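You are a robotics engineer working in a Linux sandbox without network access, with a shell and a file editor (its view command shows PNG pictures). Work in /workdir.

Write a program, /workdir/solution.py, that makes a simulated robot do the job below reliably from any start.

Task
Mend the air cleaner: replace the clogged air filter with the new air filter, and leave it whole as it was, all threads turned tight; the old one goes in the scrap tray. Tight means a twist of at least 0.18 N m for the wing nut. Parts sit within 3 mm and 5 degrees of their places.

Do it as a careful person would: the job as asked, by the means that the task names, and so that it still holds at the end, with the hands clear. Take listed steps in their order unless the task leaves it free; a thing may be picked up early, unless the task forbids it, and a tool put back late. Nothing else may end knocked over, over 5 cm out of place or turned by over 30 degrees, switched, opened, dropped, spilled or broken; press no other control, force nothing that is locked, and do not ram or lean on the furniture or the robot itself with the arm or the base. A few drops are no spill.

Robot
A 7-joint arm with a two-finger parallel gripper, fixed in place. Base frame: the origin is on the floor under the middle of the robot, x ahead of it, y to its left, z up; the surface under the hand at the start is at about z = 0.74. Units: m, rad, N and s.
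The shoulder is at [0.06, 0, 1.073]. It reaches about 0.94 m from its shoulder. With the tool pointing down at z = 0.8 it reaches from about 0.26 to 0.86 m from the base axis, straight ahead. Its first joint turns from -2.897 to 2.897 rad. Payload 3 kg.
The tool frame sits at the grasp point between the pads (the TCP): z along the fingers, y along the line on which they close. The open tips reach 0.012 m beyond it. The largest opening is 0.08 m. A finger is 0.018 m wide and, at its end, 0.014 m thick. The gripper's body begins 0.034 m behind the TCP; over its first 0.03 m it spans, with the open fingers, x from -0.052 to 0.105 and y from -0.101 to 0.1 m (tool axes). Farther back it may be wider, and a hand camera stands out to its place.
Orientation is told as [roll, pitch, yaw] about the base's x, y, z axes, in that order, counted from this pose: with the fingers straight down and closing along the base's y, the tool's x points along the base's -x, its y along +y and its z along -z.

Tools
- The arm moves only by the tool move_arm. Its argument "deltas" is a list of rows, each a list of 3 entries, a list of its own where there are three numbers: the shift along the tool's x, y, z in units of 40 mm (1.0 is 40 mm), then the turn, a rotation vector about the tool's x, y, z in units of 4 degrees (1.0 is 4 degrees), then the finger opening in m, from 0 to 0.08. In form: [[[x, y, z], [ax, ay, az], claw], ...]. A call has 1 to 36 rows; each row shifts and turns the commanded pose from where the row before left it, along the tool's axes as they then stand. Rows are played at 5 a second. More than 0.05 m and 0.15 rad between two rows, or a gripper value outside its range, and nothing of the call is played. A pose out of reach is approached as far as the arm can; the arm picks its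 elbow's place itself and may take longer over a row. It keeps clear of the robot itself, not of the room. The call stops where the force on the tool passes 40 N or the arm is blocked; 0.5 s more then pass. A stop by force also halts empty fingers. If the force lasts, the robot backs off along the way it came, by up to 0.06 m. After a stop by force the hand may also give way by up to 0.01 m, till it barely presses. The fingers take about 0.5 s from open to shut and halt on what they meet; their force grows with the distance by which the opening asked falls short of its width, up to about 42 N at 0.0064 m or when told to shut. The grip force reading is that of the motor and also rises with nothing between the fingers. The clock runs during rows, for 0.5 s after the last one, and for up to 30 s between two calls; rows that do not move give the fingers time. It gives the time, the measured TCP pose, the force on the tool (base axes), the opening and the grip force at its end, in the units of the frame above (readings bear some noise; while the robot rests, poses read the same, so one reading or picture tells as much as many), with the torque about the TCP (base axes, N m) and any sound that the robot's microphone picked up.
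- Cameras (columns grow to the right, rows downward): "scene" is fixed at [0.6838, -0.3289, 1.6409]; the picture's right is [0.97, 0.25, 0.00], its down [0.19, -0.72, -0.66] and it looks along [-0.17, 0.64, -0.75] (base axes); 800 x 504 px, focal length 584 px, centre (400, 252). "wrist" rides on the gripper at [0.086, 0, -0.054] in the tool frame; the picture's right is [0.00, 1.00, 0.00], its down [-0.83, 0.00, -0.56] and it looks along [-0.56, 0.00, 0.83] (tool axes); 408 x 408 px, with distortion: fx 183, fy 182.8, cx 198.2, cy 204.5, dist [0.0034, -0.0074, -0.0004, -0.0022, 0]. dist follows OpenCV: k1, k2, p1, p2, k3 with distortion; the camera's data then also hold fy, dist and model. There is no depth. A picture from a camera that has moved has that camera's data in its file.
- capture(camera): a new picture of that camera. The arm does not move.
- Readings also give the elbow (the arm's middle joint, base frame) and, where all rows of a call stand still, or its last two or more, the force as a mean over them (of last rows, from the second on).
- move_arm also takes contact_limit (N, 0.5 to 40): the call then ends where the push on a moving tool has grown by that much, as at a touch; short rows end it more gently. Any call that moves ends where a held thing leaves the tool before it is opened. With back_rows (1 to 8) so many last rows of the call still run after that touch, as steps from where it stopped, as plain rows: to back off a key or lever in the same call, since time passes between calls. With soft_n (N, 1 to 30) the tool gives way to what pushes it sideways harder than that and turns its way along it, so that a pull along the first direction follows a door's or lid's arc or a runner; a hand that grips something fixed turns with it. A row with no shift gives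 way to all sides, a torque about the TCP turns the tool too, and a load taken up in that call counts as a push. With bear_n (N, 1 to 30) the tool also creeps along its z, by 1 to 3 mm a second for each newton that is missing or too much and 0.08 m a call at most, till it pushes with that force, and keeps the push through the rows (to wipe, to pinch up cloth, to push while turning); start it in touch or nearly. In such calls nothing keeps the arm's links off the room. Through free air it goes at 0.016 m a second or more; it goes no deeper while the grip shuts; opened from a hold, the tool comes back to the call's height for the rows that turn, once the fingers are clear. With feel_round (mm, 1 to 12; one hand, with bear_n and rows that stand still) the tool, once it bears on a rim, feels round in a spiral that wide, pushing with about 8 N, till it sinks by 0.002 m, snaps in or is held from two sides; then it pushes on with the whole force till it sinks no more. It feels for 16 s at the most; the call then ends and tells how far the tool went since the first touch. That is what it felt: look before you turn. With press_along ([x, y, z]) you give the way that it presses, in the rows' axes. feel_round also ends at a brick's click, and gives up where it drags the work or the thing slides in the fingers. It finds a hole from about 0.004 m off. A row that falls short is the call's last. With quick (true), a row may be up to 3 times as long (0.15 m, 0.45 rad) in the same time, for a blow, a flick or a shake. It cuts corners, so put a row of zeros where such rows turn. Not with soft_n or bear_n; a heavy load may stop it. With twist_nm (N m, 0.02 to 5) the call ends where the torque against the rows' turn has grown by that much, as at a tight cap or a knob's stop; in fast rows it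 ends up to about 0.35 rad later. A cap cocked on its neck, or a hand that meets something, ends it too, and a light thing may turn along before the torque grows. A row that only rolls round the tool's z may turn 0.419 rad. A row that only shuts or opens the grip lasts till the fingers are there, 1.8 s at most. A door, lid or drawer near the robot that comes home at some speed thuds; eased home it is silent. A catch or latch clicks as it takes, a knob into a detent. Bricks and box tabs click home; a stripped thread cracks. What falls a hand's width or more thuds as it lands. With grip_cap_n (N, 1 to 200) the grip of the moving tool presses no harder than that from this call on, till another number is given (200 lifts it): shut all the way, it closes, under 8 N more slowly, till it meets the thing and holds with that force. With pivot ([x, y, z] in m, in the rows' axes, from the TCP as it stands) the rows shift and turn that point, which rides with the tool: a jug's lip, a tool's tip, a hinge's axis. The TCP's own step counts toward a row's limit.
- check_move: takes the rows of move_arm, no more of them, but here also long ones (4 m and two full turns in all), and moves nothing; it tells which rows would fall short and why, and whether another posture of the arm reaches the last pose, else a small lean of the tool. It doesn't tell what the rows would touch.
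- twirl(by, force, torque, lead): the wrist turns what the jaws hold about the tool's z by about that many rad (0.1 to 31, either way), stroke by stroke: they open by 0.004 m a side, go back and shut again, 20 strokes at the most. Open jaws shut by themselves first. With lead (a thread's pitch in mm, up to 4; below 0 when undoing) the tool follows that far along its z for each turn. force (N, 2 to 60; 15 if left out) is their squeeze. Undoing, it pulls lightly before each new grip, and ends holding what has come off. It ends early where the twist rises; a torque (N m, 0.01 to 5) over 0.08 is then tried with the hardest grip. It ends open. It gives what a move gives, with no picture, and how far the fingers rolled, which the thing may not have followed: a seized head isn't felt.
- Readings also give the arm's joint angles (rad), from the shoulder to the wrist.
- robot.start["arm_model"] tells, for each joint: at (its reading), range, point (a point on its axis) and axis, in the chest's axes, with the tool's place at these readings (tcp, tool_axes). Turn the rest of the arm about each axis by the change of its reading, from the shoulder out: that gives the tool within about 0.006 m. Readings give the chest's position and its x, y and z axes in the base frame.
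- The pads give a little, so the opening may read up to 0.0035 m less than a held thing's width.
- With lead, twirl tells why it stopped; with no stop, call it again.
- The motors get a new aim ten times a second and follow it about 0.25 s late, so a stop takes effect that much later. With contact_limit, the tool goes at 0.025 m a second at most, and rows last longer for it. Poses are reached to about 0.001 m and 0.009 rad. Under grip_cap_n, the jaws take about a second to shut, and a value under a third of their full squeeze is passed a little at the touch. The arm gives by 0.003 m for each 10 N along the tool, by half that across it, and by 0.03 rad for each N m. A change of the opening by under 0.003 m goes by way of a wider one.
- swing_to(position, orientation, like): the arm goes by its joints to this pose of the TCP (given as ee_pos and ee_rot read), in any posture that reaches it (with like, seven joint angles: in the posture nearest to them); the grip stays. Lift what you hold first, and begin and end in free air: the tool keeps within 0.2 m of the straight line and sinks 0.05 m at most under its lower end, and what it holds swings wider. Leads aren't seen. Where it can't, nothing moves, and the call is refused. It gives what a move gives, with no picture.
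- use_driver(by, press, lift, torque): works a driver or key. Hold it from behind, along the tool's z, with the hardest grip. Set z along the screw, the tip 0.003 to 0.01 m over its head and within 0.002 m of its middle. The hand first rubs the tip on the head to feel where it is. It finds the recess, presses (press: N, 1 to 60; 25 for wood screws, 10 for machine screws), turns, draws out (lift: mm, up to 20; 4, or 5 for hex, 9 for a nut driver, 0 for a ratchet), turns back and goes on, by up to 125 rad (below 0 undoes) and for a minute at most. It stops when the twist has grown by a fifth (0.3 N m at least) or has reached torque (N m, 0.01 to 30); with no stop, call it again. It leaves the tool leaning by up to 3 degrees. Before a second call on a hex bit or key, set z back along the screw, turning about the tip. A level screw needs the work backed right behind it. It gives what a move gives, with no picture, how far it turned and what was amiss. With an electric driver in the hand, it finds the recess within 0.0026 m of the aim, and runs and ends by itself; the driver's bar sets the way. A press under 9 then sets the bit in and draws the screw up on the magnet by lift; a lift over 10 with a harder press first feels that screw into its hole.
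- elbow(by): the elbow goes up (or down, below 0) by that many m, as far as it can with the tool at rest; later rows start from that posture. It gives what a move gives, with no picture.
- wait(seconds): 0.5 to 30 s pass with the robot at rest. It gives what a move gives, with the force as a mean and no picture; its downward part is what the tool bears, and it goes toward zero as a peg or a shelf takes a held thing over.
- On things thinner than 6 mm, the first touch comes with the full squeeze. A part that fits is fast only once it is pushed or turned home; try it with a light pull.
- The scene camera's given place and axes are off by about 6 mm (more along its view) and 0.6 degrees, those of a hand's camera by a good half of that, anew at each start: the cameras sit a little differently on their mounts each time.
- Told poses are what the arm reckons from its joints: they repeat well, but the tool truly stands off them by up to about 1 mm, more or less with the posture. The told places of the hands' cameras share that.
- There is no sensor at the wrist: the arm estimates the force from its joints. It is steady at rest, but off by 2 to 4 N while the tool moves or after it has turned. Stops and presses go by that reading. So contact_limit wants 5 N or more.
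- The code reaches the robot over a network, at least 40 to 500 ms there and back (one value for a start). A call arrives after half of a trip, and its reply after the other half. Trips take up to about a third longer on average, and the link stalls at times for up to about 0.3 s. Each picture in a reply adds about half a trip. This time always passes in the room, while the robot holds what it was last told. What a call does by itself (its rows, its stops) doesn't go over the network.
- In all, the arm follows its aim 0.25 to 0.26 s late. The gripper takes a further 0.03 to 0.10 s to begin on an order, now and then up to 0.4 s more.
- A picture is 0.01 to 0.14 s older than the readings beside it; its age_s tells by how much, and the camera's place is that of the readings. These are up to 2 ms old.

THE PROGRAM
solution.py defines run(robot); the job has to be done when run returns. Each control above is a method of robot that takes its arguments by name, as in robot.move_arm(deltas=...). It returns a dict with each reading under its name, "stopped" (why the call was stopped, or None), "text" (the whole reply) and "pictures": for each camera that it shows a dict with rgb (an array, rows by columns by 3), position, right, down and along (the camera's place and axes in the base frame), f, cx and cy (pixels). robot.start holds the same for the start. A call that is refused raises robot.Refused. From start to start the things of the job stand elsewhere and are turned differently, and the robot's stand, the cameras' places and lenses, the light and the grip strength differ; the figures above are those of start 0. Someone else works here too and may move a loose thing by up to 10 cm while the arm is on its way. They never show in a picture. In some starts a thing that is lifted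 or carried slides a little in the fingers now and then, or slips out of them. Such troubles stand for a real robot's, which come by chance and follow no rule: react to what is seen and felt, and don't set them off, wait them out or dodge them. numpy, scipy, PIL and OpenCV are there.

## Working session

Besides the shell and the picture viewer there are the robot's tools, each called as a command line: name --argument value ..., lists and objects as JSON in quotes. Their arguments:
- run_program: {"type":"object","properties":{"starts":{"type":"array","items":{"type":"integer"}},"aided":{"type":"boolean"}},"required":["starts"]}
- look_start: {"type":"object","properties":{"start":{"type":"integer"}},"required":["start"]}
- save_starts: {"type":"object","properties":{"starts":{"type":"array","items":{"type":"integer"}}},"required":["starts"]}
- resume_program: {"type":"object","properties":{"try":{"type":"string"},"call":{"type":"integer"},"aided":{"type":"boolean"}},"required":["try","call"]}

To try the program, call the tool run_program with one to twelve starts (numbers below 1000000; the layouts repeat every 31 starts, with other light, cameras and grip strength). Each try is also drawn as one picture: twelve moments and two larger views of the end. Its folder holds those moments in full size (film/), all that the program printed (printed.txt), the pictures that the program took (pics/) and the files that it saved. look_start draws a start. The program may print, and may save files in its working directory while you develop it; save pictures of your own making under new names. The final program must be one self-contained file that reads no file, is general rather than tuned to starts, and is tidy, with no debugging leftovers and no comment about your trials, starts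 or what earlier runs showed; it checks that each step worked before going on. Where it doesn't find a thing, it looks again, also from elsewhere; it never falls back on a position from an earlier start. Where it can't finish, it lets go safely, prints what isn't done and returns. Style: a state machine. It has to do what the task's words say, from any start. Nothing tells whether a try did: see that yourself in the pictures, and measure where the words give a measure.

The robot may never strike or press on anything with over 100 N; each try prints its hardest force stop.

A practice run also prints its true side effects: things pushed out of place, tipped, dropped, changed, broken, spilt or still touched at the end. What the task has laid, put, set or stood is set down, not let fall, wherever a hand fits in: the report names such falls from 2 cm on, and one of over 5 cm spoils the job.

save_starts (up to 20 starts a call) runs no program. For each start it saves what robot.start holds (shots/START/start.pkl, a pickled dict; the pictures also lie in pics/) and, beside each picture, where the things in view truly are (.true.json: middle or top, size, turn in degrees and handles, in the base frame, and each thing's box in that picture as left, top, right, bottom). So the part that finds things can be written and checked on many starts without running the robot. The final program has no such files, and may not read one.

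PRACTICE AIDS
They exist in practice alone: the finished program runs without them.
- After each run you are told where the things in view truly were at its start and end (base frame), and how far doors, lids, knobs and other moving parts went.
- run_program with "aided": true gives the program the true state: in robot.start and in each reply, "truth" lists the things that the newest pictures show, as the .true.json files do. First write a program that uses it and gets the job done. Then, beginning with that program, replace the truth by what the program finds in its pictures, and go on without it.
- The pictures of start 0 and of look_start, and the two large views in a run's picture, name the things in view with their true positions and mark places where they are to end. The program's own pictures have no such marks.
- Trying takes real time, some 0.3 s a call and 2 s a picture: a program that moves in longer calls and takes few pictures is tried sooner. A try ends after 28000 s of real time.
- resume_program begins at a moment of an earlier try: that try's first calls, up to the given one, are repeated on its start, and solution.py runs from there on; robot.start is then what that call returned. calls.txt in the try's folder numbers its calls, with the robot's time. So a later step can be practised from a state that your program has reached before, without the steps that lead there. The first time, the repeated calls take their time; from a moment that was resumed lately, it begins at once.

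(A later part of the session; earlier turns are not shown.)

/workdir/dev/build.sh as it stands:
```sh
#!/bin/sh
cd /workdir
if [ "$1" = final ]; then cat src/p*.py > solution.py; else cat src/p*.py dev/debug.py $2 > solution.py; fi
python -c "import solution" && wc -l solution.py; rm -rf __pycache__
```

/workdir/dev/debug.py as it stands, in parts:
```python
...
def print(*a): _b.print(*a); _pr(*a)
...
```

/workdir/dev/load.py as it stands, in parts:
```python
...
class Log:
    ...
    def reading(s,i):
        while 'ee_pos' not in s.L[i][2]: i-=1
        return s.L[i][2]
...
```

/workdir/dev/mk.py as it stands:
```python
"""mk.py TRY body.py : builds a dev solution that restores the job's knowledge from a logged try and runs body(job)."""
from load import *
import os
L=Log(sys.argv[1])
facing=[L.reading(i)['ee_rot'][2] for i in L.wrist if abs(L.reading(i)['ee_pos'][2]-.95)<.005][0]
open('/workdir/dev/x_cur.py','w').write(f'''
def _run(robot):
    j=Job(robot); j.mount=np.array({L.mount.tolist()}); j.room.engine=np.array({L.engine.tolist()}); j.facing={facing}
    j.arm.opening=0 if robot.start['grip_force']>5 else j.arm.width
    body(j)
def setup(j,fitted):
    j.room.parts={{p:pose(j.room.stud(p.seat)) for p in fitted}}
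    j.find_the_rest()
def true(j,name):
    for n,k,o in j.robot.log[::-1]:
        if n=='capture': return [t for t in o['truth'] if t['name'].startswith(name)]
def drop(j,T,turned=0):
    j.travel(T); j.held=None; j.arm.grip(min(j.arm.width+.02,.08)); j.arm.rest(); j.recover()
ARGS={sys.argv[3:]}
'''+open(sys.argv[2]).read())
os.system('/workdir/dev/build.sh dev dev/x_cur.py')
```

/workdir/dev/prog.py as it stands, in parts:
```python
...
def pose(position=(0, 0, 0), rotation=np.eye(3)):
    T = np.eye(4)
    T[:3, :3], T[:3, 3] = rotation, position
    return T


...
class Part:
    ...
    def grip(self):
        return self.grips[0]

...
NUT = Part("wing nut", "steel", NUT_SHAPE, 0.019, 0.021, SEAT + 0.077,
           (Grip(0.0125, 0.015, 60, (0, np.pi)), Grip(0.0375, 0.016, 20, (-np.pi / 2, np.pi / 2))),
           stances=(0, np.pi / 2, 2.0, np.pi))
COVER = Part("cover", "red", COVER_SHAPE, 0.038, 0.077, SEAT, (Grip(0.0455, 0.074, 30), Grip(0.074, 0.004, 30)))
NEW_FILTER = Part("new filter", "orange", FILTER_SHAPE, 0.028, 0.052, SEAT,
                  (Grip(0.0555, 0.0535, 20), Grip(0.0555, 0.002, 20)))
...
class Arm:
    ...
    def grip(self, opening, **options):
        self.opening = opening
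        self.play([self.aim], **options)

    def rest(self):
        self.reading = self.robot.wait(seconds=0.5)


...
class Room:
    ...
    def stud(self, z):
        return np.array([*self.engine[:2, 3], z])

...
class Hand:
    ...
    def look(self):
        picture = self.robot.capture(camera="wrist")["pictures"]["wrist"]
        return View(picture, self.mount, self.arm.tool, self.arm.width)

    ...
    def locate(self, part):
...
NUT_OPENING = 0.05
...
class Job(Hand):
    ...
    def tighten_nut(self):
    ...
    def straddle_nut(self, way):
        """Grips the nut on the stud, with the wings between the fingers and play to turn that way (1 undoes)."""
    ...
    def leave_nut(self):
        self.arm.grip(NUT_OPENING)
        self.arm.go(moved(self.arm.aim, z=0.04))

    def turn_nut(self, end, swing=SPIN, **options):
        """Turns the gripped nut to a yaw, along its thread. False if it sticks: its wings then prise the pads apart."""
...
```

```bash
cd /workdir/dev && cat tq.py | head -30; sed -n '225,250p' ../runs/012_start10/calls.txt | tr '\n' ';'; echo; grep "#24[5-9] \|#22[0-9] " ../runs/012_start10/trace.txt | cut -c1-170; cat > b_strip.py <<'E'
def body(j):
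    j.room.parts={p:pose(j.room.stud(p.seat)) for p in (NEW_FILTER,COVER,NUT)}
    j.leave_nut()
    j.tighten_nut()
    j.locate(NUT); print('yaw',[t['yaw'] for t in true(j,'wing')])
    j.straddle_nut(-1)
    for k in range(14):
        j.arm.grip(0.0,grip_cap_n=60)
        j.turn_nut(j.arm.yaw-0.12,swing=0.05); txt=j.arm.reading['text']
        j.arm.rest(); loaded,w=j.arm.twist,j.arm.width
        j.arm.grip(NUT_OPENING); j.arm.rest(); j.look()
        print(k,f'{np.degrees(j.arm.yaw):.0f} twist {loaded-j.arm.twist:.2f} w {w}',[(t['yaw'],t['centre'][2]) for t in true(j,'wing')],[l for l in txt.split('\n') if 'crack' in l or 'sound' in l])
E
OMP_NUM_THREADS=1 python mk.py 012_start10 b_strip.py
```

```text
import pickle,sys,numpy as np
for name in sys.argv[1:]:
    L=pickle.load(open(f'/workdir/runs/{name}/log.pkl','rb')); out=[]; on=False
    for i,(n,k,o) in enumerate(L):
        if 'twist_nm' in k:
            out.append(f"{'*' if o['stopped'] else ''}{o['moment'][2]:.2f}/{o['gripper_width']*1000:.1f}"+(f"@{o['ee_rot'][2]:.2f}" if o['stopped'] else '')); g=o['grip_force']; on=bool(o['stopped'])
        elif on and 'moment' in o:
            out.append(f"({o['moment'][2]:.2f}/{o['gripper_width']*1000:.1f})"); on=o['gripper_width']<0.03
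    print(name,'grip',g if out else '',*out)
225 379.2 s move_arm;226 381.5 s move_arm;227 382.6 s move_arm;228 386.2 s move_arm;229 387.0 s move_arm;230 388.1 s move_arm;231 390.4 s move_arm;232 391.6 s move_arm;233 393.9 s move_arm;234 395.4 s move_arm;235 397.7 s move_arm;236 398.9 s move_arm;237 402.4 s move_arm;238 403.5 s move_arm;239 405.8 s move_arm;240 406.6 s move_arm;241 407.9 s move_arm;242 411.0 s move_arm;243 412.1 s move_arm;244 414.4 s move_arm;245 415.4 s move_arm;246 417.7 s move_arm;247 418.8 s move_arm;248 421.0 s move_arm;249 422.1 s move_arm;250 423.8 s move_arm;
   #220 t371 r2 {'twist_nm': 0.4} [0.578, -0.2369, 0.9097] [0.002, -0.003, -1.56] F [2.5, 0.8, -0.5] Mz 0.13 w 0.0123 q7 1.216
   #221 t372 r1  [0.5771, -0.2373, 0.9108] [0.002, -0.003, -1.56] F [-1.0, 0.5, -0.7] Mz 0.13 w 0.0504 q7 1.216
   #222 t375 r8  [0.5773, -0.237, 0.9103] [0.0, -0.005, 1.59] F [7.3, -2.3, 1.5] Mz 0.1 w 0.0504 q7 -1.742
   #223 t376 r1 {'grip_cap_n': 200} [0.578, -0.2373, 0.9103] [-0.001, -0.002, 1.588] F [10.4, -1.8, 1.3] Mz -0.02 w 0.0123 q7 -1.738
   #224 t378 r8 {'twist_nm': 0.4} [0.578, -0.2362, 0.9096] [0.0, 0.0, -1.571] F [-5.7, 3.1, -1.8] Mz 0.24 w 0.0123 q7 1.223
   #225 t379 r1  [0.5771, -0.2365, 0.9098] [0.0, 0.0, -1.562] F [-8.7, 2.4, -2.3] Mz 0.22 w 0.0504 q7 1.215
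   #226 t382 r8  [0.5771, -0.2371, 0.9089] [0.002, -0.004, 1.592] F [0.1, -1.2, -0.1] Mz -0.13 w 0.0504 q7 -1.744
   #227 t383 r1 {'grip_cap_n': 200} [0.578, -0.2362, 0.9094] [0.0, -0.003, 1.587] F [2.7, -0.3, 0.0] Mz -0.14 w 0.0123 q7 -1.738
   #228 t386 r8 {'twist_nm': 0.4} [0.578, -0.2367, 0.9086] [0.0, -0.005, -1.458] F [-7.1, 3.6, -2.6] Mz 0.31 w 0.0123 q7 1.117 stopped in row 8: the torque grew by the am
   #229 t387 r1 {'twist_nm': 0.4} [0.578, -0.2367, 0.9086] [-0.002, 0.0, -1.562] F [4.7, 0.2, 0.9] Mz 0.0 w 0.0123 q7 1.21
   #245 t415 r1 {'grip_cap_n': 200} [0.5779, -0.237, 0.9069] [-0.003, 0.004, 1.581] F [2.6, -1.6, 1.4] Mz 0.02 w 0.0123 q7 -1.766
   #246 t418 r8 {'twist_nm': 0.4} [0.5781, -0.2362, 0.9061] [0.002, 0.002, -1.569] F [-7.2, 7.2, -3.0] Mz 0.21 w 0.0123 q7 1.199
   #247 t419 r1  [0.5774, -0.2378, 0.9072] [0.002, 0.0, -1.562] F [-8.9, 4.0, -2.9] Mz 0.15 w 0.0504 q7 1.189
   #248 t421 r8  [0.5776, -0.2368, 0.9061] [0.007, 0.0, 1.587] F [1.1, 0.7, -0.9] Mz 0.02 w 0.0504 q7 -1.778
   #249 t422 r1 {'grip_cap_n': 200} [0.578, -0.237, 0.9066] [0.0, -0.004, 1.581] F [2.4, -0.6, -1.4] Mz 0.01 w 0.0123 q7 -1.778
1558 solution.py
```

resume_program --try "012_start10" --call 247 --aided true

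```text
start 10: the program ran to its end; ended at 539 s after 104 calls; force stops 0; side effects: none; picture: runs/063_start10/film.png
truly, at the start (base frame, m): new air filter middle [0.581, -0.171, 0.766], turned 140.0 degrees; air cleaner cover middle [0.578, -0.237, 0.853], turned -90.0 degrees; wing nut middle [0.578, -0.237, 0.902], turned -90.0 degrees; scrap top [0.603, -0.497, 0.744], turned -90.0 degrees
truly, at the end (base frame, m): air cleaner cover middle [0.577, -0.237, 0.853], turned -90.0 degrees; wing nut middle [0.578, -0.237, 0.902], turned -14.0 degrees; clogged air filter middle [0.608, -0.496, 0.77], turned -90.0 degrees; scrap top [0.603, -0.497, 0.744], turned -90.0 degrees; scrap tray middle [0.603, -0.497, 0.756], turned -90.0 degrees; air cleaner leaflet middle [0.816, 0.084, 0.873], turned -104.0 degrees
The wing nut holds a twist of 0.45 N m.
yaw [39.0]
0 32 twist 0.23 w 0.0128 [(39.0, 0.902)] []
1 25 twist 0.11 w 0.0134 [(38.0, 0.902)] []
2 18 twist 0.02 w 0.0139 [(38.0, 0.902)] []
3 11 twist 0.04 w 0.0141 [(38.0, 0.902)] []
4 5 twist 0.43 w 0.0145 [(36.0, 0.902)] []
5 -2 twist 0.60 w 0.0145 [(30.0, 0.902)] []
6 -8 twist 0.65 w 0.0147 [(23.0, 0.902)] []
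7 -15 twist 0.60 w 0.0147 [(17.0, 0.902)] []
8 -22 twist 0.65 w 0.0158 [(13.0, 0.902)] []
9 -28 twist 0.99 w 0.0161 [(6.0, 0.902)] []
10 -36 twist 0.93 w 0.0172 [(2.0, 0.902)] []
11 -43 twist 0.82 w 0.0183 [(-3.0, 0.902)] []
12 -49 twist 1.05 w 0.0191 [(-8.0, 0.902)] []
13 -56 twist 0.93 w 0.0198 [(-14.0, 0.902)] []
```

```bash
cd /workdir && dev/build.sh dev
```

```text
1532 solution.py
```

run_program --starts '[89,90,91,92,93,94,95,96,97,98,99,100]' --aided true

```text
start 89: the program ran to its end; ended at 502 s after 298 calls; force stops 0; side effects: none; picture: runs/064_start89/film.png
truly, at the start (base frame, m): new air filter middle [-0.011, 0.559, 0.766], turned -42.0 degrees; air cleaner cover middle [0.237, 0.578, 0.853], turned 0.0 degrees; wing nut middle [0.237, 0.578, 0.902], turned 0.0 degrees; scrap top [0.497, 0.603, 0.744], turned 0.0 degrees; scrap tray middle [0.497, 0.603, 0.756], turned 0.0 degrees
truly, at the end (base frame, m): air cleaner cover middle [0.237, 0.579, 0.853], turned 5.0 degrees; wing nut middle [0.237, 0.578, 0.902], turned 116.0 degrees; clogged air filter middle [0.496, 0.605, 0.77], turned 0.0 degrees; scrap top [0.497, 0.603, 0.744], turned 0.0 degrees; scrap tray middle [0.497, 0.603, 0.756], turned 0.0 degrees
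The wing nut holds a twist of 0.55 N m.
The air cleaner is mended.

start 90: the program ran to its end; ended at 471 s after 303 calls; force stops 0; side effects: none; picture: runs/064_start90/film.png
truly, at the start (base frame, m): new air filter middle [0.35, 0.47, 0.766], turned -150.0 degrees; air cleaner cover middle [0.541, 0.347, 0.853], turned -45.0 degrees; wing nut middle [0.541, 0.347, 0.902], turned -45.0 degrees; scrap top [0.742, 0.181, 0.744], turned -45.0 degrees
truly, at the end (base frame, m): air cleaner cover middle [0.541, 0.348, 0.853], turned -45.0 degrees; wing nut middle [0.541, 0.347, 0.902], turned 82.0 degrees; clogged air filter middle [0.745, 0.183, 0.77], turned -49.0 degrees; scrap top [0.742, 0.181, 0.744], turned -45.0 degrees; scrap tray middle [0.742, 0.181, 0.756], turned -45.0 degrees
While trying to take off the wing nut: the arm stopped: stopped in row 9: the held thing left the tool; the commanded pose is now the measured one.
While trying to fit the new filter: the new filter is no longer where it was.
The wing nut holds a twist of 0.50 N m.
The air cleaner is mended.

start 91: the program ran to its end; ended at 443 s after 284 calls; force stops 0; side effects: none; picture: runs/064_start91/film.png
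truly, at the start (base frame, m): new air filter middle [0.48, 0.531, 0.766], turned 31.0 degrees; air cleaner cover middle [0.612, 0.347, 0.853], turned -45.0 degrees; wing nut middle [0.612, 0.347, 0.902], turned -45.0 degrees; scrap top [0.813, 0.181, 0.744], turned -45.0 degrees
truly, at the end (base frame, m): air cleaner cover middle [0.612, 0.348, 0.853], turned -45.0 degrees; wing nut middle [0.612, 0.347, 0.902], turned 74.0 degrees; clogged air filter middle [0.813, 0.182, 0.77], turned -45.0 degrees; scrap top [0.813, 0.181, 0.744], turned -45.0 degrees; scrap tray middle [0.813, 0.181, 0.756], turned -45.0 degrees
The wing nut holds a twist of 0.45 N m.
The air cleaner is mended.

start 92: the program ran to its end; ended at 509 s after 274 calls; force stops 0; side effects: none; picture: runs/064_start92/film.png
truly, at the start (base frame, m): new air filter middle [0.183, 0.497, 0.766], turned 115.0 degrees; air cleaner cover middle [0.187, 0.628, 0.853], turned 0.0 degrees; wing nut middle [0.187, 0.628, 0.902], turned 0.0 degrees; scrap top [0.447, 0.653, 0.744], turned 0.0 degrees
truly, at the end (base frame, m): air cleaner cover middle [0.186, 0.628, 0.853], turned 0.0 degrees; wing nut middle [0.187, 0.628, 0.902], turned 132.0 degrees; clogged air filter middle [0.448, 0.654, 0.77], turned 0.0 degrees; scrap top [0.447, 0.653, 0.744], turned 0.0 degrees; scrap tray middle [0.447, 0.653, 0.756], turned 0.0 degrees
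The wing nut holds a twist of 0.45 N m.
The air cleaner is mended.

start 93: the program ran to its end; ended at 584 s after 283 calls; force stops 0; side effects: none; picture: runs/064_start93/film.png
truly, at the start (base frame, m): new air filter middle [0.418, 0.479, 0.766], turned -134.0 degrees; air cleaner cover middle [0.541, 0.277, 0.853], turned -45.0 degrees; wing nut middle [0.541, 0.277, 0.902], turned -45.0 degrees; scrap top [0.742, 0.111, 0.744], turned -45.0 degrees
truly, at the end (base frame, m): air cleaner cover middle [0.541, 0.278, 0.853], turned -50.0 degrees; wing nut middle [0.541, 0.277, 0.902], turned 74.0 degrees; clogged air filter middle [0.742, 0.111, 0.77], turned -51.0 degrees; scrap top [0.742, 0.111, 0.744], turned -45.0 degrees; scrap tray middle [0.742, 0.111, 0.756], turned -45.0 degrees
The wing nut holds a twist of 0.67 N m.
The air cleaner is mended.

start 94: the program ran to its end; ended at 456 s after 271 calls; force stops 0; side effects: none; picture: runs/064_start94/film.png
truly, at the start (base frame, m): new air filter middle [0.077, 0.49, 0.766], turned 172.0 degrees; air cleaner cover middle [0.237, 0.578, 0.853], turned 0.0 degrees; wing nut middle [0.237, 0.578, 0.902], turned 0.0 degrees; scrap top [0.497, 0.603, 0.744], turned 0.0 degrees
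truly, at the end (base frame, m): air cleaner cover middle [0.237, 0.579, 0.853], turned 0.0 degrees; wing nut middle [0.237, 0.578, 0.902], turned 124.0 degrees; clogged air filter middle [0.497, 0.607, 0.77], turned 0.0 degrees; scrap top [0.497, 0.603, 0.744], turned 0.0 degrees; scrap tray middle [0.497, 0.603, 0.756], turned 0.0 degrees
The wing nut holds a twist of 0.57 N m.
The air cleaner is mended.

start 95: the program ran to its end; ended at 452 s after 293 calls; force stops 0; side effects: none; picture: runs/064_start95/film.png
truly, at the start (base frame, m): new air filter middle [0.474, 0.477, 0.766], turned 9.0 degrees; air cleaner cover middle [0.541, 0.276, 0.853], turned -45.0 degrees; wing nut middle [0.541, 0.276, 0.902], turned -45.0 degrees; scrap top [0.584, 0.198, 0.744], turned -145.0 degrees; scrap tray middle [0.584, 0.198, 0.756], turned -145.0 degrees
truly, at the end (base frame, m): air cleaner cover middle [0.541, 0.277, 0.853], turned -45.0 degrees; wing nut middle [0.541, 0.276, 0.902], turned 87.0 degrees; clogged air filter middle [0.594, 0.189, 0.77], turned -15.0 degrees; scrap top [0.584, 0.198, 0.744], turned -144.0 degrees; scrap tray middle [0.584, 0.198, 0.756], turned -144.0 degrees
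While trying to fit the cover: the cover is no longer where it was.
The wing nut holds a twist of 0.46 N m.
The air cleaner is mended.

start 96: the program ran to its end; ended at 439 s after 278 calls; force stops 0; side effects: none; picture: runs/064_start96/film.png
truly, at the start (base frame, m): new air filter middle [0.249, 0.578, 0.766], turned -164.0 degrees; air cleaner cover middle [0.137, 0.578, 0.853], turned 0.0 degrees; wing nut middle [0.137, 0.578, 0.902], turned 0.0 degrees; scrap top [0.397, 0.603, 0.744], turned 0.0 degrees
truly, at the end (base frame, m): air cleaner cover middle [0.137, 0.578, 0.853], turned -1.0 degrees; wing nut middle [0.137, 0.578, 0.902], turned 136.0 degrees; clogged air filter middle [0.397, 0.607, 0.77], turned 0.0 degrees; scrap top [0.397, 0.603, 0.744], turned 0.0 degrees; scrap tray middle [0.397, 0.603, 0.756], turned 0.0 degrees
The wing nut holds a twist of 0.54 N m.
The air cleaner is mended.

start 97: the program ran to its end; ended at 466 s after 291 calls; force stops 0; side effects: none; picture: runs/064_start97/film.png
truly, at the start (base frame, m): new air filter middle [0.431, 0.242, 0.766], turned -98.0 degrees; air cleaner cover middle [0.612, 0.206, 0.853], turned -45.0 degrees; wing nut middle [0.612, 0.206, 0.902], turned -45.0 degrees; scrap top [0.585, 0.147, 0.744], turned 138.0 degrees
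truly, at the end (base frame, m): air cleaner cover middle [0.612, 0.206, 0.853], turned -45.0 degrees; wing nut middle [0.612, 0.206, 0.902], turned 76.0 degrees; clogged air filter middle [0.592, 0.126, 0.77], turned -56.0 degrees; scrap top [0.585, 0.147, 0.744], turned 138.0 degrees; scrap tray middle [0.585, 0.147, 0.756], turned 138.0 degrees
The wing nut holds a twist of 0.48 N m.
The air cleaner is mended.

start 98: the program ran to its end; ended at 508 s after 297 calls; force stops 0; side effects: none; picture: runs/064_start98/film.png
truly, at the start (base frame, m): new air filter middle [0.07, 0.77, 0.766], turned -99.0 degrees; air cleaner cover middle [0.287, 0.678, 0.853], turned 0.0 degrees; wing nut middle [0.287, 0.678, 0.902], turned 0.0 degrees; scrap top [0.261, 0.59, 0.744], turned -130.0 degrees
truly, at the end (base frame, m): air cleaner cover middle [0.288, 0.677, 0.853], turned 0.0 degrees; wing nut middle [0.287, 0.678, 0.902], turned 121.0 degrees; clogged air filter middle [0.261, 0.592, 0.77], turned 0.0 degrees; scrap top [0.261, 0.59, 0.744], turned -130.0 degrees; scrap tray middle [0.261, 0.59, 0.756], turned -130.0 degrees
The wing nut holds a twist of 0.57 N m.
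The air cleaner is mended.

start 99: the program ran to its end; ended at 517 s after 346 calls; force stops 0; side effects: none; picture: runs/064_start99/film.png
truly, at the start (base frame, m): new air filter middle [0.404, 0.499, 0.766], turned -166.0 degrees; air cleaner cover middle [0.541, 0.347, 0.853], turned -45.0 degrees; wing nut middle [0.541, 0.347, 0.902], turned -45.0 degrees; scrap top [0.742, 0.181, 0.744], turned -45.0 degrees
truly, at the end (base frame, m): air cleaner cover middle [0.541, 0.348, 0.853], turned -50.0 degrees; wing nut middle [0.541, 0.347, 0.902], turned 66.0 degrees; clogged air filter middle [0.745, 0.183, 0.77], turned -49.0 degrees; scrap top [0.742, 0.181, 0.744], turned -45.0 degrees; scrap tray middle [0.742, 0.181, 0.756], turned -45.0 degrees
While trying to fit the cover: the arm stopped: stopped in row 19: the held thing left the tool; the commanded pose is now the measured one.
The wing nut holds a twist of 0.49 N m.
The air cleaner is mended.

start 100: the program ran to its end; ended at 531 s after 300 calls; force stops 0; side effects: none; picture: runs/064_start100/film.png
truly, at the start (base frame, m): new air filter middle [0.289, 0.531, 0.766], turned 15.0 degrees; air cleaner cover middle [0.506, 0.312, 0.853], turned -45.0 degrees; wing nut middle [0.506, 0.312, 0.902], turned -45.0 degrees; scrap top [0.707, 0.146, 0.744], turned -45.0 degrees
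truly, at the end (base frame, m): air cleaner cover middle [0.506, 0.311, 0.853], turned -45.0 degrees; wing nut middle [0.506, 0.312, 0.902], turned 73.0 degrees; clogged air filter middle [0.706, 0.148, 0.77], turned -45.0 degrees; scrap top [0.707, 0.146, 0.744], turned -45.0 degrees; scrap tray middle [0.707, 0.146, 0.756], turned -45.0 degrees
The wing nut holds a twist of 0.70 N m.
The air cleaner is mended.
```

run_program --starts '[101,102,103,104,105,106,107,108,109,110,111,112]' --aided true

```text
start 101: the program ran to its end; ended at 554 s after 319 calls; force stops 0; side effects: none; picture: runs/065_start101/film.png
truly, at the start (base frame, m): new air filter middle [0.064, 0.589, 0.766], turned -87.0 degrees; air cleaner cover middle [0.187, 0.578, 0.853], turned 0.0 degrees; wing nut middle [0.187, 0.578, 0.902], turned 0.0 degrees; scrap top [0.447, 0.603, 0.744], turned 0.0 degrees
truly, at the end (base frame, m): air cleaner cover middle [0.188, 0.578, 0.853], turned 6.0 degrees; wing nut middle [0.187, 0.578, 0.902], turned 117.0 degrees; clogged air filter middle [0.45, 0.606, 0.77], turned 0.0 degrees; scrap top [0.447, 0.603, 0.744], turned 0.0 degrees; scrap tray middle [0.447, 0.603, 0.756], turned 0.0 degrees
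While trying to fit the cover: the arm stopped: stopped in row 13: the held thing left the tool; the commanded pose is now the measured one.
The wing nut holds a twist of 0.47 N m.
The air cleaner is mended.

start 102: the program ran to its end; ended at 466 s after 291 calls; force stops 0; side effects: none; picture: runs/065_start102/film.png
truly, at the start (base frame, m): new air filter middle [0.07, 0.519, 0.766], turned 88.0 degrees; air cleaner cover middle [0.187, 0.528, 0.853], turned 0.0 degrees; wing nut middle [0.187, 0.528, 0.902], turned 0.0 degrees; scrap top [0.447, 0.553, 0.744], turned 0.0 degrees
truly, at the end (base frame, m): air cleaner cover middle [0.187, 0.528, 0.853], turned 0.0 degrees; wing nut middle [0.187, 0.528, 0.902], turned 130.0 degrees; clogged air filter middle [0.449, 0.554, 0.77], turned 0.0 degrees; scrap top [0.447, 0.553, 0.744], turned 0.0 degrees; scrap tray middle [0.447, 0.553, 0.756], turned 0.0 degrees
The wing nut holds a twist of 0.60 N m.
The air cleaner is mended.

start 103: the program ran to its end; ended at 440 s after 280 calls; force stops 0; side effects: none; picture: runs/065_start103/film.png
truly, at the start (base frame, m): new air filter middle [0.581, -0.171, 0.766], turned 140.0 degrees; air cleaner cover middle [0.578, -0.237, 0.853], turned -90.0 degrees; wing nut middle [0.578, -0.237, 0.902], turned -90.0 degrees; scrap top [0.603, -0.497, 0.744], turned -90.0 degrees
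truly, at the end (base frame, m): air cleaner cover middle [0.579, -0.238, 0.853], turned -89.0 degrees; wing nut middle [0.578, -0.237, 0.902], turned 32.0 degrees; clogged air filter middle [0.606, -0.498, 0.77], turned -86.0 degrees; scrap top [0.603, -0.497, 0.744], turned -90.0 degrees; scrap tray middle [0.603, -0.497, 0.756], turned -90.0 degrees
The wing nut holds a twist of 0.62 N m.
The air cleaner is mended.

start 104: the program ran to its end; ended at 542 s after 291 calls; force stops 0; side effects: none; picture: runs/065_start104/film.png
truly, at the start (base frame, m): new air filter middle [0.45, 0.513, 0.766], turned 38.0 degrees; air cleaner cover middle [0.612, 0.276, 0.853], turned -45.0 degrees; wing nut middle [0.612, 0.276, 0.902], turned -45.0 degrees; scrap top [0.813, 0.11, 0.744], turned -45.0 degrees
truly, at the end (base frame, m): air cleaner cover middle [0.61, 0.277, 0.853], turned -45.0 degrees; wing nut middle [0.612, 0.276, 0.902], turned 76.0 degrees; clogged air filter middle [0.813, 0.112, 0.77], turned -45.0 degrees; scrap top [0.813, 0.11, 0.744], turned -45.0 degrees; scrap tray middle [0.813, 0.11, 0.756], turned -45.0 degrees
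The wing nut holds a twist of 0.51 N m.
The air cleaner is mended.

start 105: the program ran to its end; ended at 471 s after 286 calls; force stops 0; side effects: none; picture: runs/065_start105/film.png
truly, at the start (base frame, m): new air filter middle [0.123, 0.507, 0.766], turned 41.0 degrees; air cleaner cover middle [0.137, 0.628, 0.853], turned 0.0 degrees; wing nut middle [0.137, 0.628, 0.902], turned 0.0 degrees; scrap top [0.397, 0.653, 0.744], turned 0.0 degrees
truly, at the end (base frame, m): air cleaner cover middle [0.138, 0.628, 0.853], turned 0.0 degrees; wing nut middle [0.137, 0.628, 0.902], turned 128.0 degrees; clogged air filter middle [0.397, 0.655, 0.77], turned 0.0 degrees; scrap top [0.397, 0.653, 0.744], turned 0.0 degrees; scrap tray middle [0.397, 0.653, 0.756], turned 0.0 degrees
The wing nut holds a twist of 0.47 N m.
The air cleaner is mended.

start 106: the program ran to its end; ended at 587 s after 300 calls; force stops 0; side effects: none; picture: runs/065_start106/film.png
truly, at the start (base frame, m): new air filter middle [0.149, 0.533, 0.766], turned -33.0 degrees; air cleaner cover middle [0.287, 0.528, 0.853], turned 0.0 degrees; wing nut middle [0.287, 0.528, 0.902], turned 0.0 degrees; scrap top [0.547, 0.553, 0.744], turned 0.0 degrees
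truly, at the end (base frame, m): air cleaner cover middle [0.288, 0.528, 0.853], turned 1.0 degrees; wing nut middle [0.287, 0.528, 0.902], turned 123.0 degrees; clogged air filter middle [0.547, 0.556, 0.77], turned 0.0 degrees; scrap top [0.547, 0.553, 0.744], turned 0.0 degrees; scrap tray middle [0.547, 0.553, 0.756], turned 0.0 degrees
While trying to fit the new filter: the new filter is no longer where it was.
The wing nut holds a twist of 0.49 N m.
The air cleaner is mended.

start 107: the program ran to its end; ended at 442 s after 283 calls; force stops 0; side effects: none; picture: runs/065_start107/film.png
truly, at the start (base frame, m): new air filter middle [0.046, 0.572, 0.766], turned -39.0 degrees; air cleaner cover middle [0.187, 0.578, 0.853], turned 0.0 degrees; wing nut middle [0.187, 0.578, 0.902], turned 0.0 degrees; scrap top [0.447, 0.603, 0.744], turned 0.0 degrees
truly, at the end (base frame, m): air cleaner cover middle [0.186, 0.579, 0.853], turned 0.0 degrees; wing nut middle [0.187, 0.578, 0.902], turned 129.0 degrees; clogged air filter middle [0.446, 0.604, 0.77], turned 0.0 degrees; scrap top [0.447, 0.603, 0.744], turned 0.0 degrees; scrap tray middle [0.447, 0.603, 0.756], turned 0.0 degrees
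The wing nut holds a twist of 0.50 N m.
The air cleaner is mended.

start 108: the program ran to its end; ended at 438 s after 278 calls; force stops 0; side effects: none; picture: runs/065_start108/film.png
truly, at the start (base frame, m): new air filter middle [0.421, 0.471, 0.766], turned 168.0 degrees; air cleaner cover middle [0.541, 0.347, 0.853], turned -45.0 degrees; wing nut middle [0.541, 0.347, 0.902], turned -45.0 degrees; scrap top [0.742, 0.181, 0.744], turned -45.0 degrees; scrap tray middle [0.742, 0.181, 0.756], turned -45.0 degrees
truly, at the end (base frame, m): air cleaner cover middle [0.541, 0.348, 0.853], turned -45.0 degrees; wing nut middle [0.541, 0.347, 0.902], turned 63.0 degrees; clogged air filter middle [0.744, 0.184, 0.77], turned -45.0 degrees; scrap top [0.742, 0.181, 0.744], turned -45.0 degrees; scrap tray middle [0.742, 0.181, 0.756], turned -45.0 degrees
The wing nut holds a twist of 0.71 N m.
The air cleaner is mended.

start 109: the program ran to its end; ended at 445 s after 275 calls; force stops 0; side effects: none; picture: runs/065_start109/film.png
truly, at the start (base frame, m): new air filter middle [0.154, 0.348, 0.766], turned 90.0 degrees; air cleaner cover middle [0.187, 0.528, 0.853], turned 0.0 degrees; wing nut middle [0.187, 0.528, 0.902], turned 0.0 degrees; scrap top [0.447, 0.553, 0.744], turned 0.0 degrees
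truly, at the end (base frame, m): air cleaner cover middle [0.186, 0.528, 0.853], turned 0.0 degrees; wing nut middle [0.187, 0.528, 0.902], turned 113.0 degrees; clogged air filter middle [0.446, 0.554, 0.77], turned 0.0 degrees; scrap top [0.447, 0.553, 0.744], turned 0.0 degrees; scrap tray middle [0.447, 0.553, 0.756], turned 0.0 degrees
The wing nut holds a twist of 0.54 N m.
The air cleaner is mended.

start 110: the program ran to its end; ended at 466 s after 291 calls; force stops 0; side effects: none; picture: runs/065_start110/film.png
truly, at the start (base frame, m): new air filter middle [0.494, 0.596, 0.766], turned -63.0 degrees; air cleaner cover middle [0.612, 0.347, 0.853], turned -45.0 degrees; wing nut middle [0.612, 0.347, 0.902], turned -45.0 degrees; scrap top [0.813, 0.181, 0.744], turned -45.0 degrees
truly, at the end (base frame, m): air cleaner cover middle [0.612, 0.347, 0.853], turned -45.0 degrees; wing nut middle [0.612, 0.347, 0.902], turned 80.0 degrees; clogged air filter middle [0.813, 0.182, 0.77], turned -45.0 degrees; scrap top [0.813, 0.181, 0.744], turned -45.0 degrees; scrap tray middle [0.813, 0.181, 0.756], turned -45.0 degrees
The wing nut holds a twist of 0.61 N m.
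The air cleaner is mended.

start 111: the program ran to its end; ended at 449 s after 281 calls; force stops 0; side effects: none; picture: runs/065_start111/film.png
truly, at the start (base frame, m): new air filter middle [0.044, 0.505, 0.766], turned -85.0 degrees; air cleaner cover middle [0.187, 0.528, 0.853], turned 0.0 degrees; wing nut middle [0.187, 0.528, 0.902], turned 0.0 degrees; scrap top [0.447, 0.553, 0.744], turned 0.0 degrees
truly, at the end (base frame, m): air cleaner cover middle [0.188, 0.528, 0.853], turned 0.0 degrees; wing nut middle [0.187, 0.528, 0.902], turned 123.0 degrees; clogged air filter middle [0.447, 0.555, 0.77], turned 0.0 degrees; scrap top [0.447, 0.553, 0.744], turned 0.0 degrees; scrap tray middle [0.447, 0.553, 0.756], turned 0.0 degrees
The wing nut holds a twist of 0.45 N m.
The air cleaner is mended.

start 112: the program ran to its end; ended at 607 s after 314 calls; force stops 0; side effects: none; picture: runs/065_start112/film.png
truly, at the start (base frame, m): new air filter middle [0.034, 0.534, 0.766], turned 57.0 degrees; air cleaner cover middle [0.137, 0.578, 0.853], turned 0.0 degrees; wing nut middle [0.137, 0.578, 0.902], turned 0.0 degrees; scrap top [0.397, 0.603, 0.744], turned 0.0 degrees
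truly, at the end (base frame, m): air cleaner cover middle [0.136, 0.578, 0.853], turned -4.0 degrees; wing nut middle [0.137, 0.578, 0.902], turned 113.0 degrees; clogged air filter middle [0.395, 0.605, 0.77], turned 0.0 degrees; scrap top [0.397, 0.603, 0.744], turned 0.0 degrees; scrap tray middle [0.397, 0.603, 0.756], turned 0.0 degrees
While trying to fit the new filter: the arm stopped: stopped in row 18: the held thing left the tool; the commanded pose is now the measured one.
The wing nut holds a twist of 0.51 N m.
The air cleaner is mended.
```

```bash
cd /workdir/dev && cat > t52.py <<'E'
import pickle,glob,numpy as np
offs=[]
for f in sorted(glob.glob('/workdir/runs/0[3-9]*/log.pkl')):
    L=pickle.load(open(f,'rb'))
    if L[0][2]['t']>1: continue
    tr=[(i,o['truth']) for i,(n,k,o) in enumerate(L) if o.get('truth') and n in('capture','start')]
    if not tr: continue
    get=lambda name,seq:[(i,t) for i,T in seq for t in T if t['name'].startswith(name)]
    c=get('air cleaner cover',tr)
    if c and abs(c[-1][1]['centre'][2]-.853)<.002: offs.append(round(1000*np.linalg.norm(np.subtract(c[0][1]['centre'],c[-1][1]['centre'])),1))
    for i,(n,k,o) in enumerate(L):
        if 'left the tool' in str(o.get('stopped')):
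            w=next(p['gripper_width'] for _,_,p in L[i-1::-1] if 'gripper_width' in p)
            if abs(w-.0555)<.004:
                a=get('clog',[x for x in tr if x[0]>i]); b=get('clog',[x for x in tr if x[0]<i]); tray=get('scrap tray',[x for x in tr if x[0]>i])
                if a and b and np.linalg.norm(np.subtract(a[0][1]['centre'],b[-1][1]['centre']))>.02 and b[-1][1]['centre'][2]>.8:
                    print(f.split('/')[3],i,'old filter from',o['ee_pos'],'to',a[0][1]['centre'],a[0][1]['tilt'],'tray',tray[0][1]['centre'])
print(len(offs),np.unique(offs,return_counts=True))
E
python t52.py
```

```text
054_start76 140 old filter from [0.3412, 0.6391, 0.9797] to [0.273, 0.622, 0.766] 0 tray [0.447, 0.603, 0.756]
83 (array([0. , 1. , 1.4, 2.2]), array([38, 33, 11,  1]))
```

run_program --starts '[113,114,115,116,117,118,119,120,121,122,123,124]' --aided true

```text
start 113: the program ran to its end; ended at 454 s after 297 calls; force stops 0; side effects: none; picture: runs/066_start113/film.png
truly, at the start (base frame, m): new air filter middle [0.108, 0.648, 0.766], turned -53.0 degrees; air cleaner cover middle [0.237, 0.678, 0.853], turned 0.0 degrees; wing nut middle [0.237, 0.678, 0.902], turned 0.0 degrees; scrap top [0.274, 0.586, 0.744], turned -22.0 degrees
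truly, at the end (base frame, m): air cleaner cover middle [0.236, 0.678, 0.853], turned 0.0 degrees; wing nut middle [0.237, 0.678, 0.902], turned 132.0 degrees; clogged air filter middle [0.272, 0.587, 0.77], turned 0.0 degrees; scrap top [0.274, 0.586, 0.744], turned -22.0 degrees; scrap tray middle [0.274, 0.586, 0.756], turned -22.0 degrees
The wing nut holds a twist of 0.47 N m.
The air cleaner is mended.

start 114: the program ran to its end; ended at 569 s after 317 calls; force stops 0; side effects: none; picture: runs/066_start114/film.png
truly, at the start (base frame, m): new air filter middle [0.37, 0.321, 0.766], turned 72.0 degrees; air cleaner cover middle [0.612, 0.206, 0.853], turned -45.0 degrees; wing nut middle [0.612, 0.206, 0.902], turned -45.0 degrees; scrap top [0.545, 0.186, 0.744], turned 90.0 degrees
truly, at the end (base frame, m): air cleaner cover middle [0.611, 0.206, 0.853], turned -38.0 degrees; wing nut middle [0.612, 0.206, 0.902], turned 76.0 degrees; clogged air filter middle [0.53, 0.174, 0.77], turned -45.0 degrees; scrap top [0.545, 0.186, 0.744], turned 90.0 degrees; scrap tray middle [0.545, 0.186, 0.756], turned 90.0 degrees
While trying to take off the cover: the arm stopped: stopped in row 7: the held thing left the tool; the commanded pose is now the measured one.
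While trying to start the wing nut on its thread: the wing nut is no longer where it was.
While trying to start the wing nut on its thread: there is no room for the hand.
The wing nut holds a twist of 0.55 N m.
The air cleaner is mended.

start 115: the program ran to its end; ended at 480 s after 291 calls; force stops 0; side effects: none; picture: runs/066_start115/film.png
truly, at the start (base frame, m): new air filter middle [0.112, 0.63, 0.766], turned 158.0 degrees; air cleaner cover middle [0.237, 0.628, 0.853], turned 0.0 degrees; wing nut middle [0.237, 0.628, 0.902], turned 0.0 degrees; scrap top [0.497, 0.653, 0.744], turned 0.0 degrees
truly, at the end (base frame, m): air cleaner cover middle [0.237, 0.627, 0.853], turned 0.0 degrees; wing nut middle [0.237, 0.628, 0.902], turned 118.0 degrees; clogged air filter middle [0.498, 0.653, 0.77], turned 0.0 degrees; scrap top [0.497, 0.653, 0.744], turned 0.0 degrees; scrap tray middle [0.497, 0.653, 0.756], turned 0.0 degrees
The wing nut holds a twist of 0.57 N m.
The air cleaner is mended.

start 116: the program ran to its end; ended at 573 s after 302 calls; force stops 0; side effects: none; picture: runs/066_start116/film.png
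truly, at the start (base frame, m): new air filter middle [0.354, -0.455, 0.766], turned 141.0 degrees; air cleaner cover middle [0.312, -0.506, 0.853], turned -135.0 degrees; wing nut middle [0.312, -0.506, 0.902], turned -135.0 degrees; scrap top [0.235, -0.567, 0.744], turned 61.0 degrees; scrap tray middle [0.235, -0.567, 0.756], turned 61.0 degrees
truly, at the end (base frame, m): air cleaner cover middle [0.312, -0.506, 0.853], turned -135.0 degrees; wing nut middle [0.312, -0.506, 0.902], turned -21.0 degrees; clogged air filter middle [0.226, -0.563, 0.77], turned -105.0 degrees; scrap tray middle [0.235, -0.567, 0.756], turned 61.0 degrees
While trying to fit the cover: the cover is no longer where it was.
The wing nut holds a twist of 0.63 N m.
The air cleaner is mended.

start 117: the program ran to its end; ended at 470 s after 283 calls; force stops 0; side effects: none; picture: runs/066_start117/film.png
truly, at the start (base frame, m): new air filter middle [0.292, 0.483, 0.766], turned -102.0 degrees; air cleaner cover middle [0.237, 0.628, 0.853], turned 0.0 degrees; wing nut middle [0.237, 0.628, 0.902], turned 0.0 degrees; scrap top [0.497, 0.653, 0.744], turned 0.0 degrees
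truly, at the end (base frame, m): air cleaner cover middle [0.236, 0.629, 0.853], turned 0.0 degrees; wing nut middle [0.237, 0.628, 0.902], turned 117.0 degrees; clogged air filter middle [0.496, 0.654, 0.77], turned 0.0 degrees; scrap top [0.497, 0.653, 0.744], turned 0.0 degrees; scrap tray middle [0.497, 0.653, 0.756], turned 0.0 degrees
The wing nut holds a twist of 0.57 N m.
The air cleaner is mended.

start 118: the program ran to its end; ended at 561 s after 333 calls; force stops 0; side effects: none; picture: runs/066_start118/film.png
truly, at the start (base frame, m): new air filter middle [0.416, 0.493, 0.766], turned -140.0 degrees; air cleaner cover middle [0.612, 0.206, 0.853], turned -45.0 degrees; wing nut middle [0.612, 0.206, 0.902], turned -45.0 degrees; scrap top [0.813, 0.04, 0.744], turned -45.0 degrees
truly, at the end (base frame, m): air cleaner cover middle [0.612, 0.205, 0.853], turned -40.0 degrees; wing nut middle [0.612, 0.206, 0.902], turned 94.0 degrees; clogged air filter middle [0.815, 0.041, 0.77], turned -49.0 degrees; scrap top [0.813, 0.04, 0.744], turned -45.0 degrees; scrap tray middle [0.813, 0.04, 0.756], turned -45.0 degrees
While trying to take off the cover: the arm stopped: stopped in row 7: the held thing left the tool; the commanded pose is now the measured one.
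While trying to put the clogged filter in the scrap tray: the arm stopped: stopped in row 7: the held thing left the tool; the commanded pose is now the measured one.
The wing nut holds a twist of 0.47 N m.
The air cleaner is mended.

start 119: the program ran to its end; ended at 486 s after 308 calls; force stops 0; side effects: none; picture: runs/066_start119/film.png
truly, at the start (base frame, m): new air filter middle [0.398, 0.442, 0.766], turned 27.0 degrees; air cleaner cover middle [0.506, 0.312, 0.853], turned -45.0 degrees; wing nut middle [0.506, 0.312, 0.902], turned -45.0 degrees; scrap top [0.707, 0.146, 0.744], turned -45.0 degrees; scrap tray middle [0.707, 0.146, 0.756], turned -45.0 degrees
truly, at the end (base frame, m): air cleaner cover middle [0.506, 0.311, 0.853], turned -49.0 degrees; wing nut middle [0.506, 0.312, 0.902], turned 64.0 degrees; clogged air filter middle [0.708, 0.146, 0.77], turned -49.0 degrees; scrap top [0.707, 0.146, 0.744], turned -45.0 degrees; scrap tray middle [0.707, 0.146, 0.756], turned -45.0 degrees
While trying to fit the new filter: the new filter is no longer where it was.
The wing nut holds a twist of 0.77 N m.
The air cleaner is mended.

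start 120: the program ran to its end; ended at 509 s after 272 calls; force stops 0; side effects: none; picture: runs/066_start120/film.png
truly, at the start (base frame, m): new air filter middle [-0.011, 0.559, 0.766], turned -42.0 degrees; air cleaner cover middle [0.237, 0.578, 0.853], turned 0.0 degrees; wing nut middle [0.237, 0.578, 0.902], turned 0.0 degrees; scrap top [0.497, 0.603, 0.744], turned 0.0 degrees
truly, at the end (base frame, m): air cleaner cover middle [0.238, 0.578, 0.853], turned 0.0 degrees; wing nut middle [0.237, 0.578, 0.902], turned 124.0 degrees; clogged air filter middle [0.497, 0.606, 0.77], turned 0.0 degrees; scrap top [0.497, 0.603, 0.744], turned 0.0 degrees; scrap tray middle [0.497, 0.603, 0.756], turned 0.0 degrees
The wing nut holds a twist of 0.64 N m.
The air cleaner is mended.

start 121: the program ran to its end; ended at 478 s after 293 calls; force stops 0; side effects: none; picture: runs/066_start121/film.png
truly, at the start (base frame, m): new air filter middle [0.35, 0.47, 0.766], turned -150.0 degrees; air cleaner cover middle [0.541, 0.347, 0.853], turned -45.0 degrees; wing nut middle [0.541, 0.347, 0.902], turned -45.0 degrees; scrap top [0.742, 0.181, 0.744], turned -45.0 degrees
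truly, at the end (base frame, m): air cleaner cover middle [0.542, 0.347, 0.853], turned -48.0 degrees; wing nut middle [0.541, 0.347, 0.902], turned 81.0 degrees; clogged air filter middle [0.746, 0.183, 0.77], turned -64.0 degrees; scrap top [0.742, 0.181, 0.744], turned -45.0 degrees; scrap tray middle [0.742, 0.181, 0.756], turned -45.0 degrees
While trying to put the clogged filter in the scrap tray: the arm stopped: stopped in row 16: the held thing left the tool; the commanded pose is now the measured one.
The wing nut holds a twist of 0.49 N m.
The air cleaner is mended.

start 122: the program ran to its end; ended at 486 s after 307 calls; force stops 0; side effects: none; picture: runs/066_start122/film.png
truly, at the start (base frame, m): new air filter middle [0.48, 0.531, 0.766], turned 31.0 degrees; air cleaner cover middle [0.612, 0.347, 0.853], turned -45.0 degrees; wing nut middle [0.612, 0.347, 0.902], turned -45.0 degrees; scrap top [0.813, 0.181, 0.744], turned -45.0 degrees
truly, at the end (base frame, m): air cleaner cover middle [0.611, 0.348, 0.853], turned -45.0 degrees; wing nut middle [0.612, 0.347, 0.902], turned 80.0 degrees; clogged air filter middle [0.814, 0.182, 0.77], turned 160.0 degrees; scrap top [0.814, 0.181, 0.744], turned -45.0 degrees; scrap tray middle [0.814, 0.181, 0.756], turned -45.0 degrees
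While trying to put the clogged filter in the scrap tray: the arm stopped: stopped in row 14: the held thing left the tool; the commanded pose is now the measured one.
While trying to fit the new filter: the new filter is no longer where it was.
The wing nut holds a twist of 0.56 N m.
The air cleaner is mended.

start 123: the program ran to its end; ended at 560 s after 312 calls; force stops 0; side effects: none; picture: runs/066_start123/film.png
truly, at the start (base frame, m): new air filter middle [0.183, 0.497, 0.766], turned 115.0 degrees; air cleaner cover middle [0.187, 0.628, 0.853], turned 0.0 degrees; wing nut middle [0.187, 0.628, 0.902], turned 0.0 degrees; scrap top [0.447, 0.653, 0.744], turned 0.0 degrees
truly, at the end (base frame, m): air cleaner cover middle [0.188, 0.628, 0.853], turned -4.0 degrees; wing nut middle [0.187, 0.628, 0.902], turned 111.0 degrees; clogged air filter middle [0.448, 0.655, 0.77], turned -4.0 degrees; scrap top [0.447, 0.653, 0.744], turned 0.0 degrees; scrap tray middle [0.447, 0.653, 0.756], turned 0.0 degrees
While trying to start the wing nut on its thread: the arm stopped: stopped in row 15: the held thing left the tool; the commanded pose is now the measured one.
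The wing nut holds a twist of 0.46 N m.
The air cleaner is mended.

start 124: the program ran to its end; ended at 501 s after 279 calls; force stops 0; side effects: none; picture: runs/066_start124/film.png
truly, at the start (base frame, m): new air filter middle [0.418, 0.479, 0.766], turned -134.0 degrees; air cleaner cover middle [0.541, 0.277, 0.853], turned -45.0 degrees; wing nut middle [0.541, 0.277, 0.902], turned -45.0 degrees; scrap top [0.742, 0.111, 0.744], turned -45.0 degrees
truly, at the end (base frame, m): air cleaner cover middle [0.542, 0.277, 0.853], turned -45.0 degrees; wing nut middle [0.541, 0.277, 0.902], turned 91.0 degrees; clogged air filter middle [0.745, 0.112, 0.77], turned -45.0 degrees; scrap top [0.742, 0.111, 0.744], turned -45.0 degrees; scrap tray middle [0.742, 0.111, 0.756], turned -45.0 degrees
The wing nut holds a twist of 0.49 N m.
The air cleaner is mended.
```

```bash
cd /workdir/dev && for s in 066_start118 066_start124 064_start96 066_start113 066_start119; do python tq.py $s | awk '{printf "%s %s %s ... ",$1,$2,$3; for(i=NF-7;i<=NF;i++) printf "%s ",$i; print ""}'; done; awk '/start_nut\(\)/{f=1} f{print} /holds a twist/{exit}' ../runs/066_start118/trace.txt | tail -16 | cut -c1-170; cat > t53.py <<'E'
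import pickle,glob,numpy as np,re
R=[]
for f in sorted(glob.glob('/workdir/runs/0[3-9]*/log.pkl')):
    L=pickle.load(open(f,'rb'))
    if L[0][2]['t']>1: continue
    n=[t for nm,k,o in L if nm in('capture','start') for t in o.get('truth',[]) if t['name'].startswith('wing')]
    m=re.findall(r'twist of ([\d.]+) N',open(f.replace('log.pkl','printed.txt')).read())
    if n and m:
        w=[o['gripper_width'] for nm,k,o in L if nm=='wait' and o['gripper_width']<.03][-1]
        R.append(((n[-1]['yaw']-n[0]['yaw'])%360,float(m[-1]),max(o.get('grip_force',0) for _,_,o in L),w*1000))
R=np.array(R); print(len(R),R.mean(0),R.std(0)); print(R[np.argsort(R[:,0])][[0,1,2,3,-6,-5,-4,-3,-2,-1]]); print(R[:,2].min(),R[:,2].max())
E
python t53.py
```

```text
066_start118 grip 28.4 ... 0.14/12.5 *0.58/12.5@-0.23 0.02/12.5 *0.17/14.1@1.33 (0.19/14.1) (0.43/14.3) (0.37/14.3) (0.18/50.3) 
066_start124 grip 36.3 ... 0.24/12.3 0.02/12.3 0.23/12.3 *0.00/14.1@1.17 (-0.12/14.1) (0.30/14.3) (0.47/14.3) (-0.03/50.2) 
064_start96 grip 25.8 ... -0.19/12.6 -0.09/12.6 -0.18/12.6 *0.03/14.3@1.94 (0.00/14.3) (0.52/14.7) (0.45/14.7) (-0.14/49.6) 
066_start113 grip 29.4 ... 0.15/12.6 -0.02/12.6 -0.04/12.6 *0.10/14.0@1.98 (0.07/14.0) (0.50/14.3) (0.33/14.3) (0.05/50.4) 
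066_start119 grip 42.3 ... *0.28/12.2@-0.75 0.08/12.2 *0.36/12.4@1.65 *0.24/13.6@0.90 (0.37/13.6) (0.36/13.8) (0.13/13.8) (0.15/49.9) 
   #311 t531 r1  [0.6133, 0.2059, 0.9068] [0.004, 0.0, 2.358] F [1.9, -5.4, 3.4] Mz -0.52 w 0.0505 q7 -1.84
   #312 t532 r1 {'grip_cap_n': 60} [0.6124, 0.2054, 0.9067] [-0.004, 0.002, 2.358] F [-1.5, -7.5, 4.4] Mz -0.56 w 0.0125 q7 -1.841
   #313 t534 r8 {'twist_nm': 0.4} [0.6119, 0.2057, 0.9064] [0.004, 0.003, 1.333] F [-2.5, 1.1, -3.3] Mz 0.17 w 0.0141 q7 -0.874 stopped in row 4: the torque grew by the a
   #314 t535 r1 {'grip_cap_n': 60} [0.6119, 0.2057, 0.9064] [0.004, 0.004, 1.332] F [-1.9, 1.2, -3.0] Mz 0.19 w 0.0141 q7 -0.874
   #315 t536 r3  [0.6119, 0.2058, 0.9064] [0.003, 0.003, 1.218] F [-5.5, 0.5, -1.0] Mz 0.43 w 0.0143 q7 -0.768
   #316 t537 r0 {'seconds': 0.5} [0.6119, 0.2058, 0.9064] [0.003, 0.003, 1.215] F [-4.3, 1.7, -2.1] Mz 0.37 w 0.0143 q7 -0.764
   #317 t538 r1  [0.613, 0.2055, 0.9066] [0.003, 0.004, 1.206] F [-1.6, 0.8, -2.2] Mz 0.18 w 0.0503 q7 -0.756
   #318 t539 r0 {'seconds': 0.5} [0.6129, 0.2055, 0.9066] [0.003, 0.004, 1.206] F [-1.5, 0.6, -2.0] Mz 0.18 w 0.0503 q7 -0.756
   #319 t540 r1 {'grip_cap_n': 60} [0.6116, 0.206, 0.9064] [0.0, 0.004, 1.211] F [-5.5, 0.8, -0.8] Mz 0.35 w 0.0144 q7 -0.757
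   #320 t542 r3  [0.6116, 0.206, 0.9064] [0.0, 0.0, 1.109] F [-6.6, 1.1, -1.8] Mz 0.44 w 0.0144 q7 -0.661
   #321 t543 r0 {'seconds': 0.5} [0.6116, 0.206, 0.9064] [0.0, 0.002, 1.103] F [-6.5, 1.9, -2.0] Mz 0.59 w 0.0144 q7 -0.656
   #322 t544 r1  [0.6116, 0.206, 0.9063] [0.0, 0.002, 1.101] F [-2.4, 1.9, -3.0] Mz 0.12 w 0.0504 q7 -0.654
   #323 t546 r0 {'seconds': 0.5} [0.6116, 0.206, 0.9063] [0.0, 0.002, 1.101] F [-2.4, 1.9, -3.1] Mz 0.12 w 0.0504 q7 -0.654
   #324 t546 r1  [0.6116, 0.206, 0.9063] [0.0, 0.002, 1.101] F [-2.6, 2.0, -3.1] Mz 0.11 w 0.0504 q7 -0.654
   #325 t547 r2  [0.6126, 0.2057, 0.9463] [0.0, 0.002, 1.093] F [-0.3, 3.4, -3.6] Mz 0.18 w 0.0504 q7 -0.667
The wing nut holds a twist of 0.47 N m.
67 [121.55223881   0.55        33.19552239  14.66119403] [9.22404965 0.08647319 5.76288777 0.32505119]
[[ 89.     0.57  27.8   15.8 ]
 [ 96.     0.77  33.8   15.  ]
 [ 98.     0.76  36.7   14.6 ]
 [108.     0.71  41.8   14.6 ]
 [132.     0.45  37.8   14.4 ]
 [133.     0.46  30.8   14.7 ]
 [134.     0.45  27.7   14.5 ]
 [136.     0.49  36.7   14.3 ]
 [136.     0.54  26.9   14.7 ]
 [139.     0.47  28.6   14.4 ]]
23.7 45.9
```

```bash
cd /workdir/dev && sed -i 's/range(14)/range(16)/; s/j.arm.yaw-0.12/j.arm.yaw-0.2/' b_strip.py && OMP_NUM_THREADS=1 python mk.py 012_start10 b_strip.py
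```

```text
1558 solution.py
```

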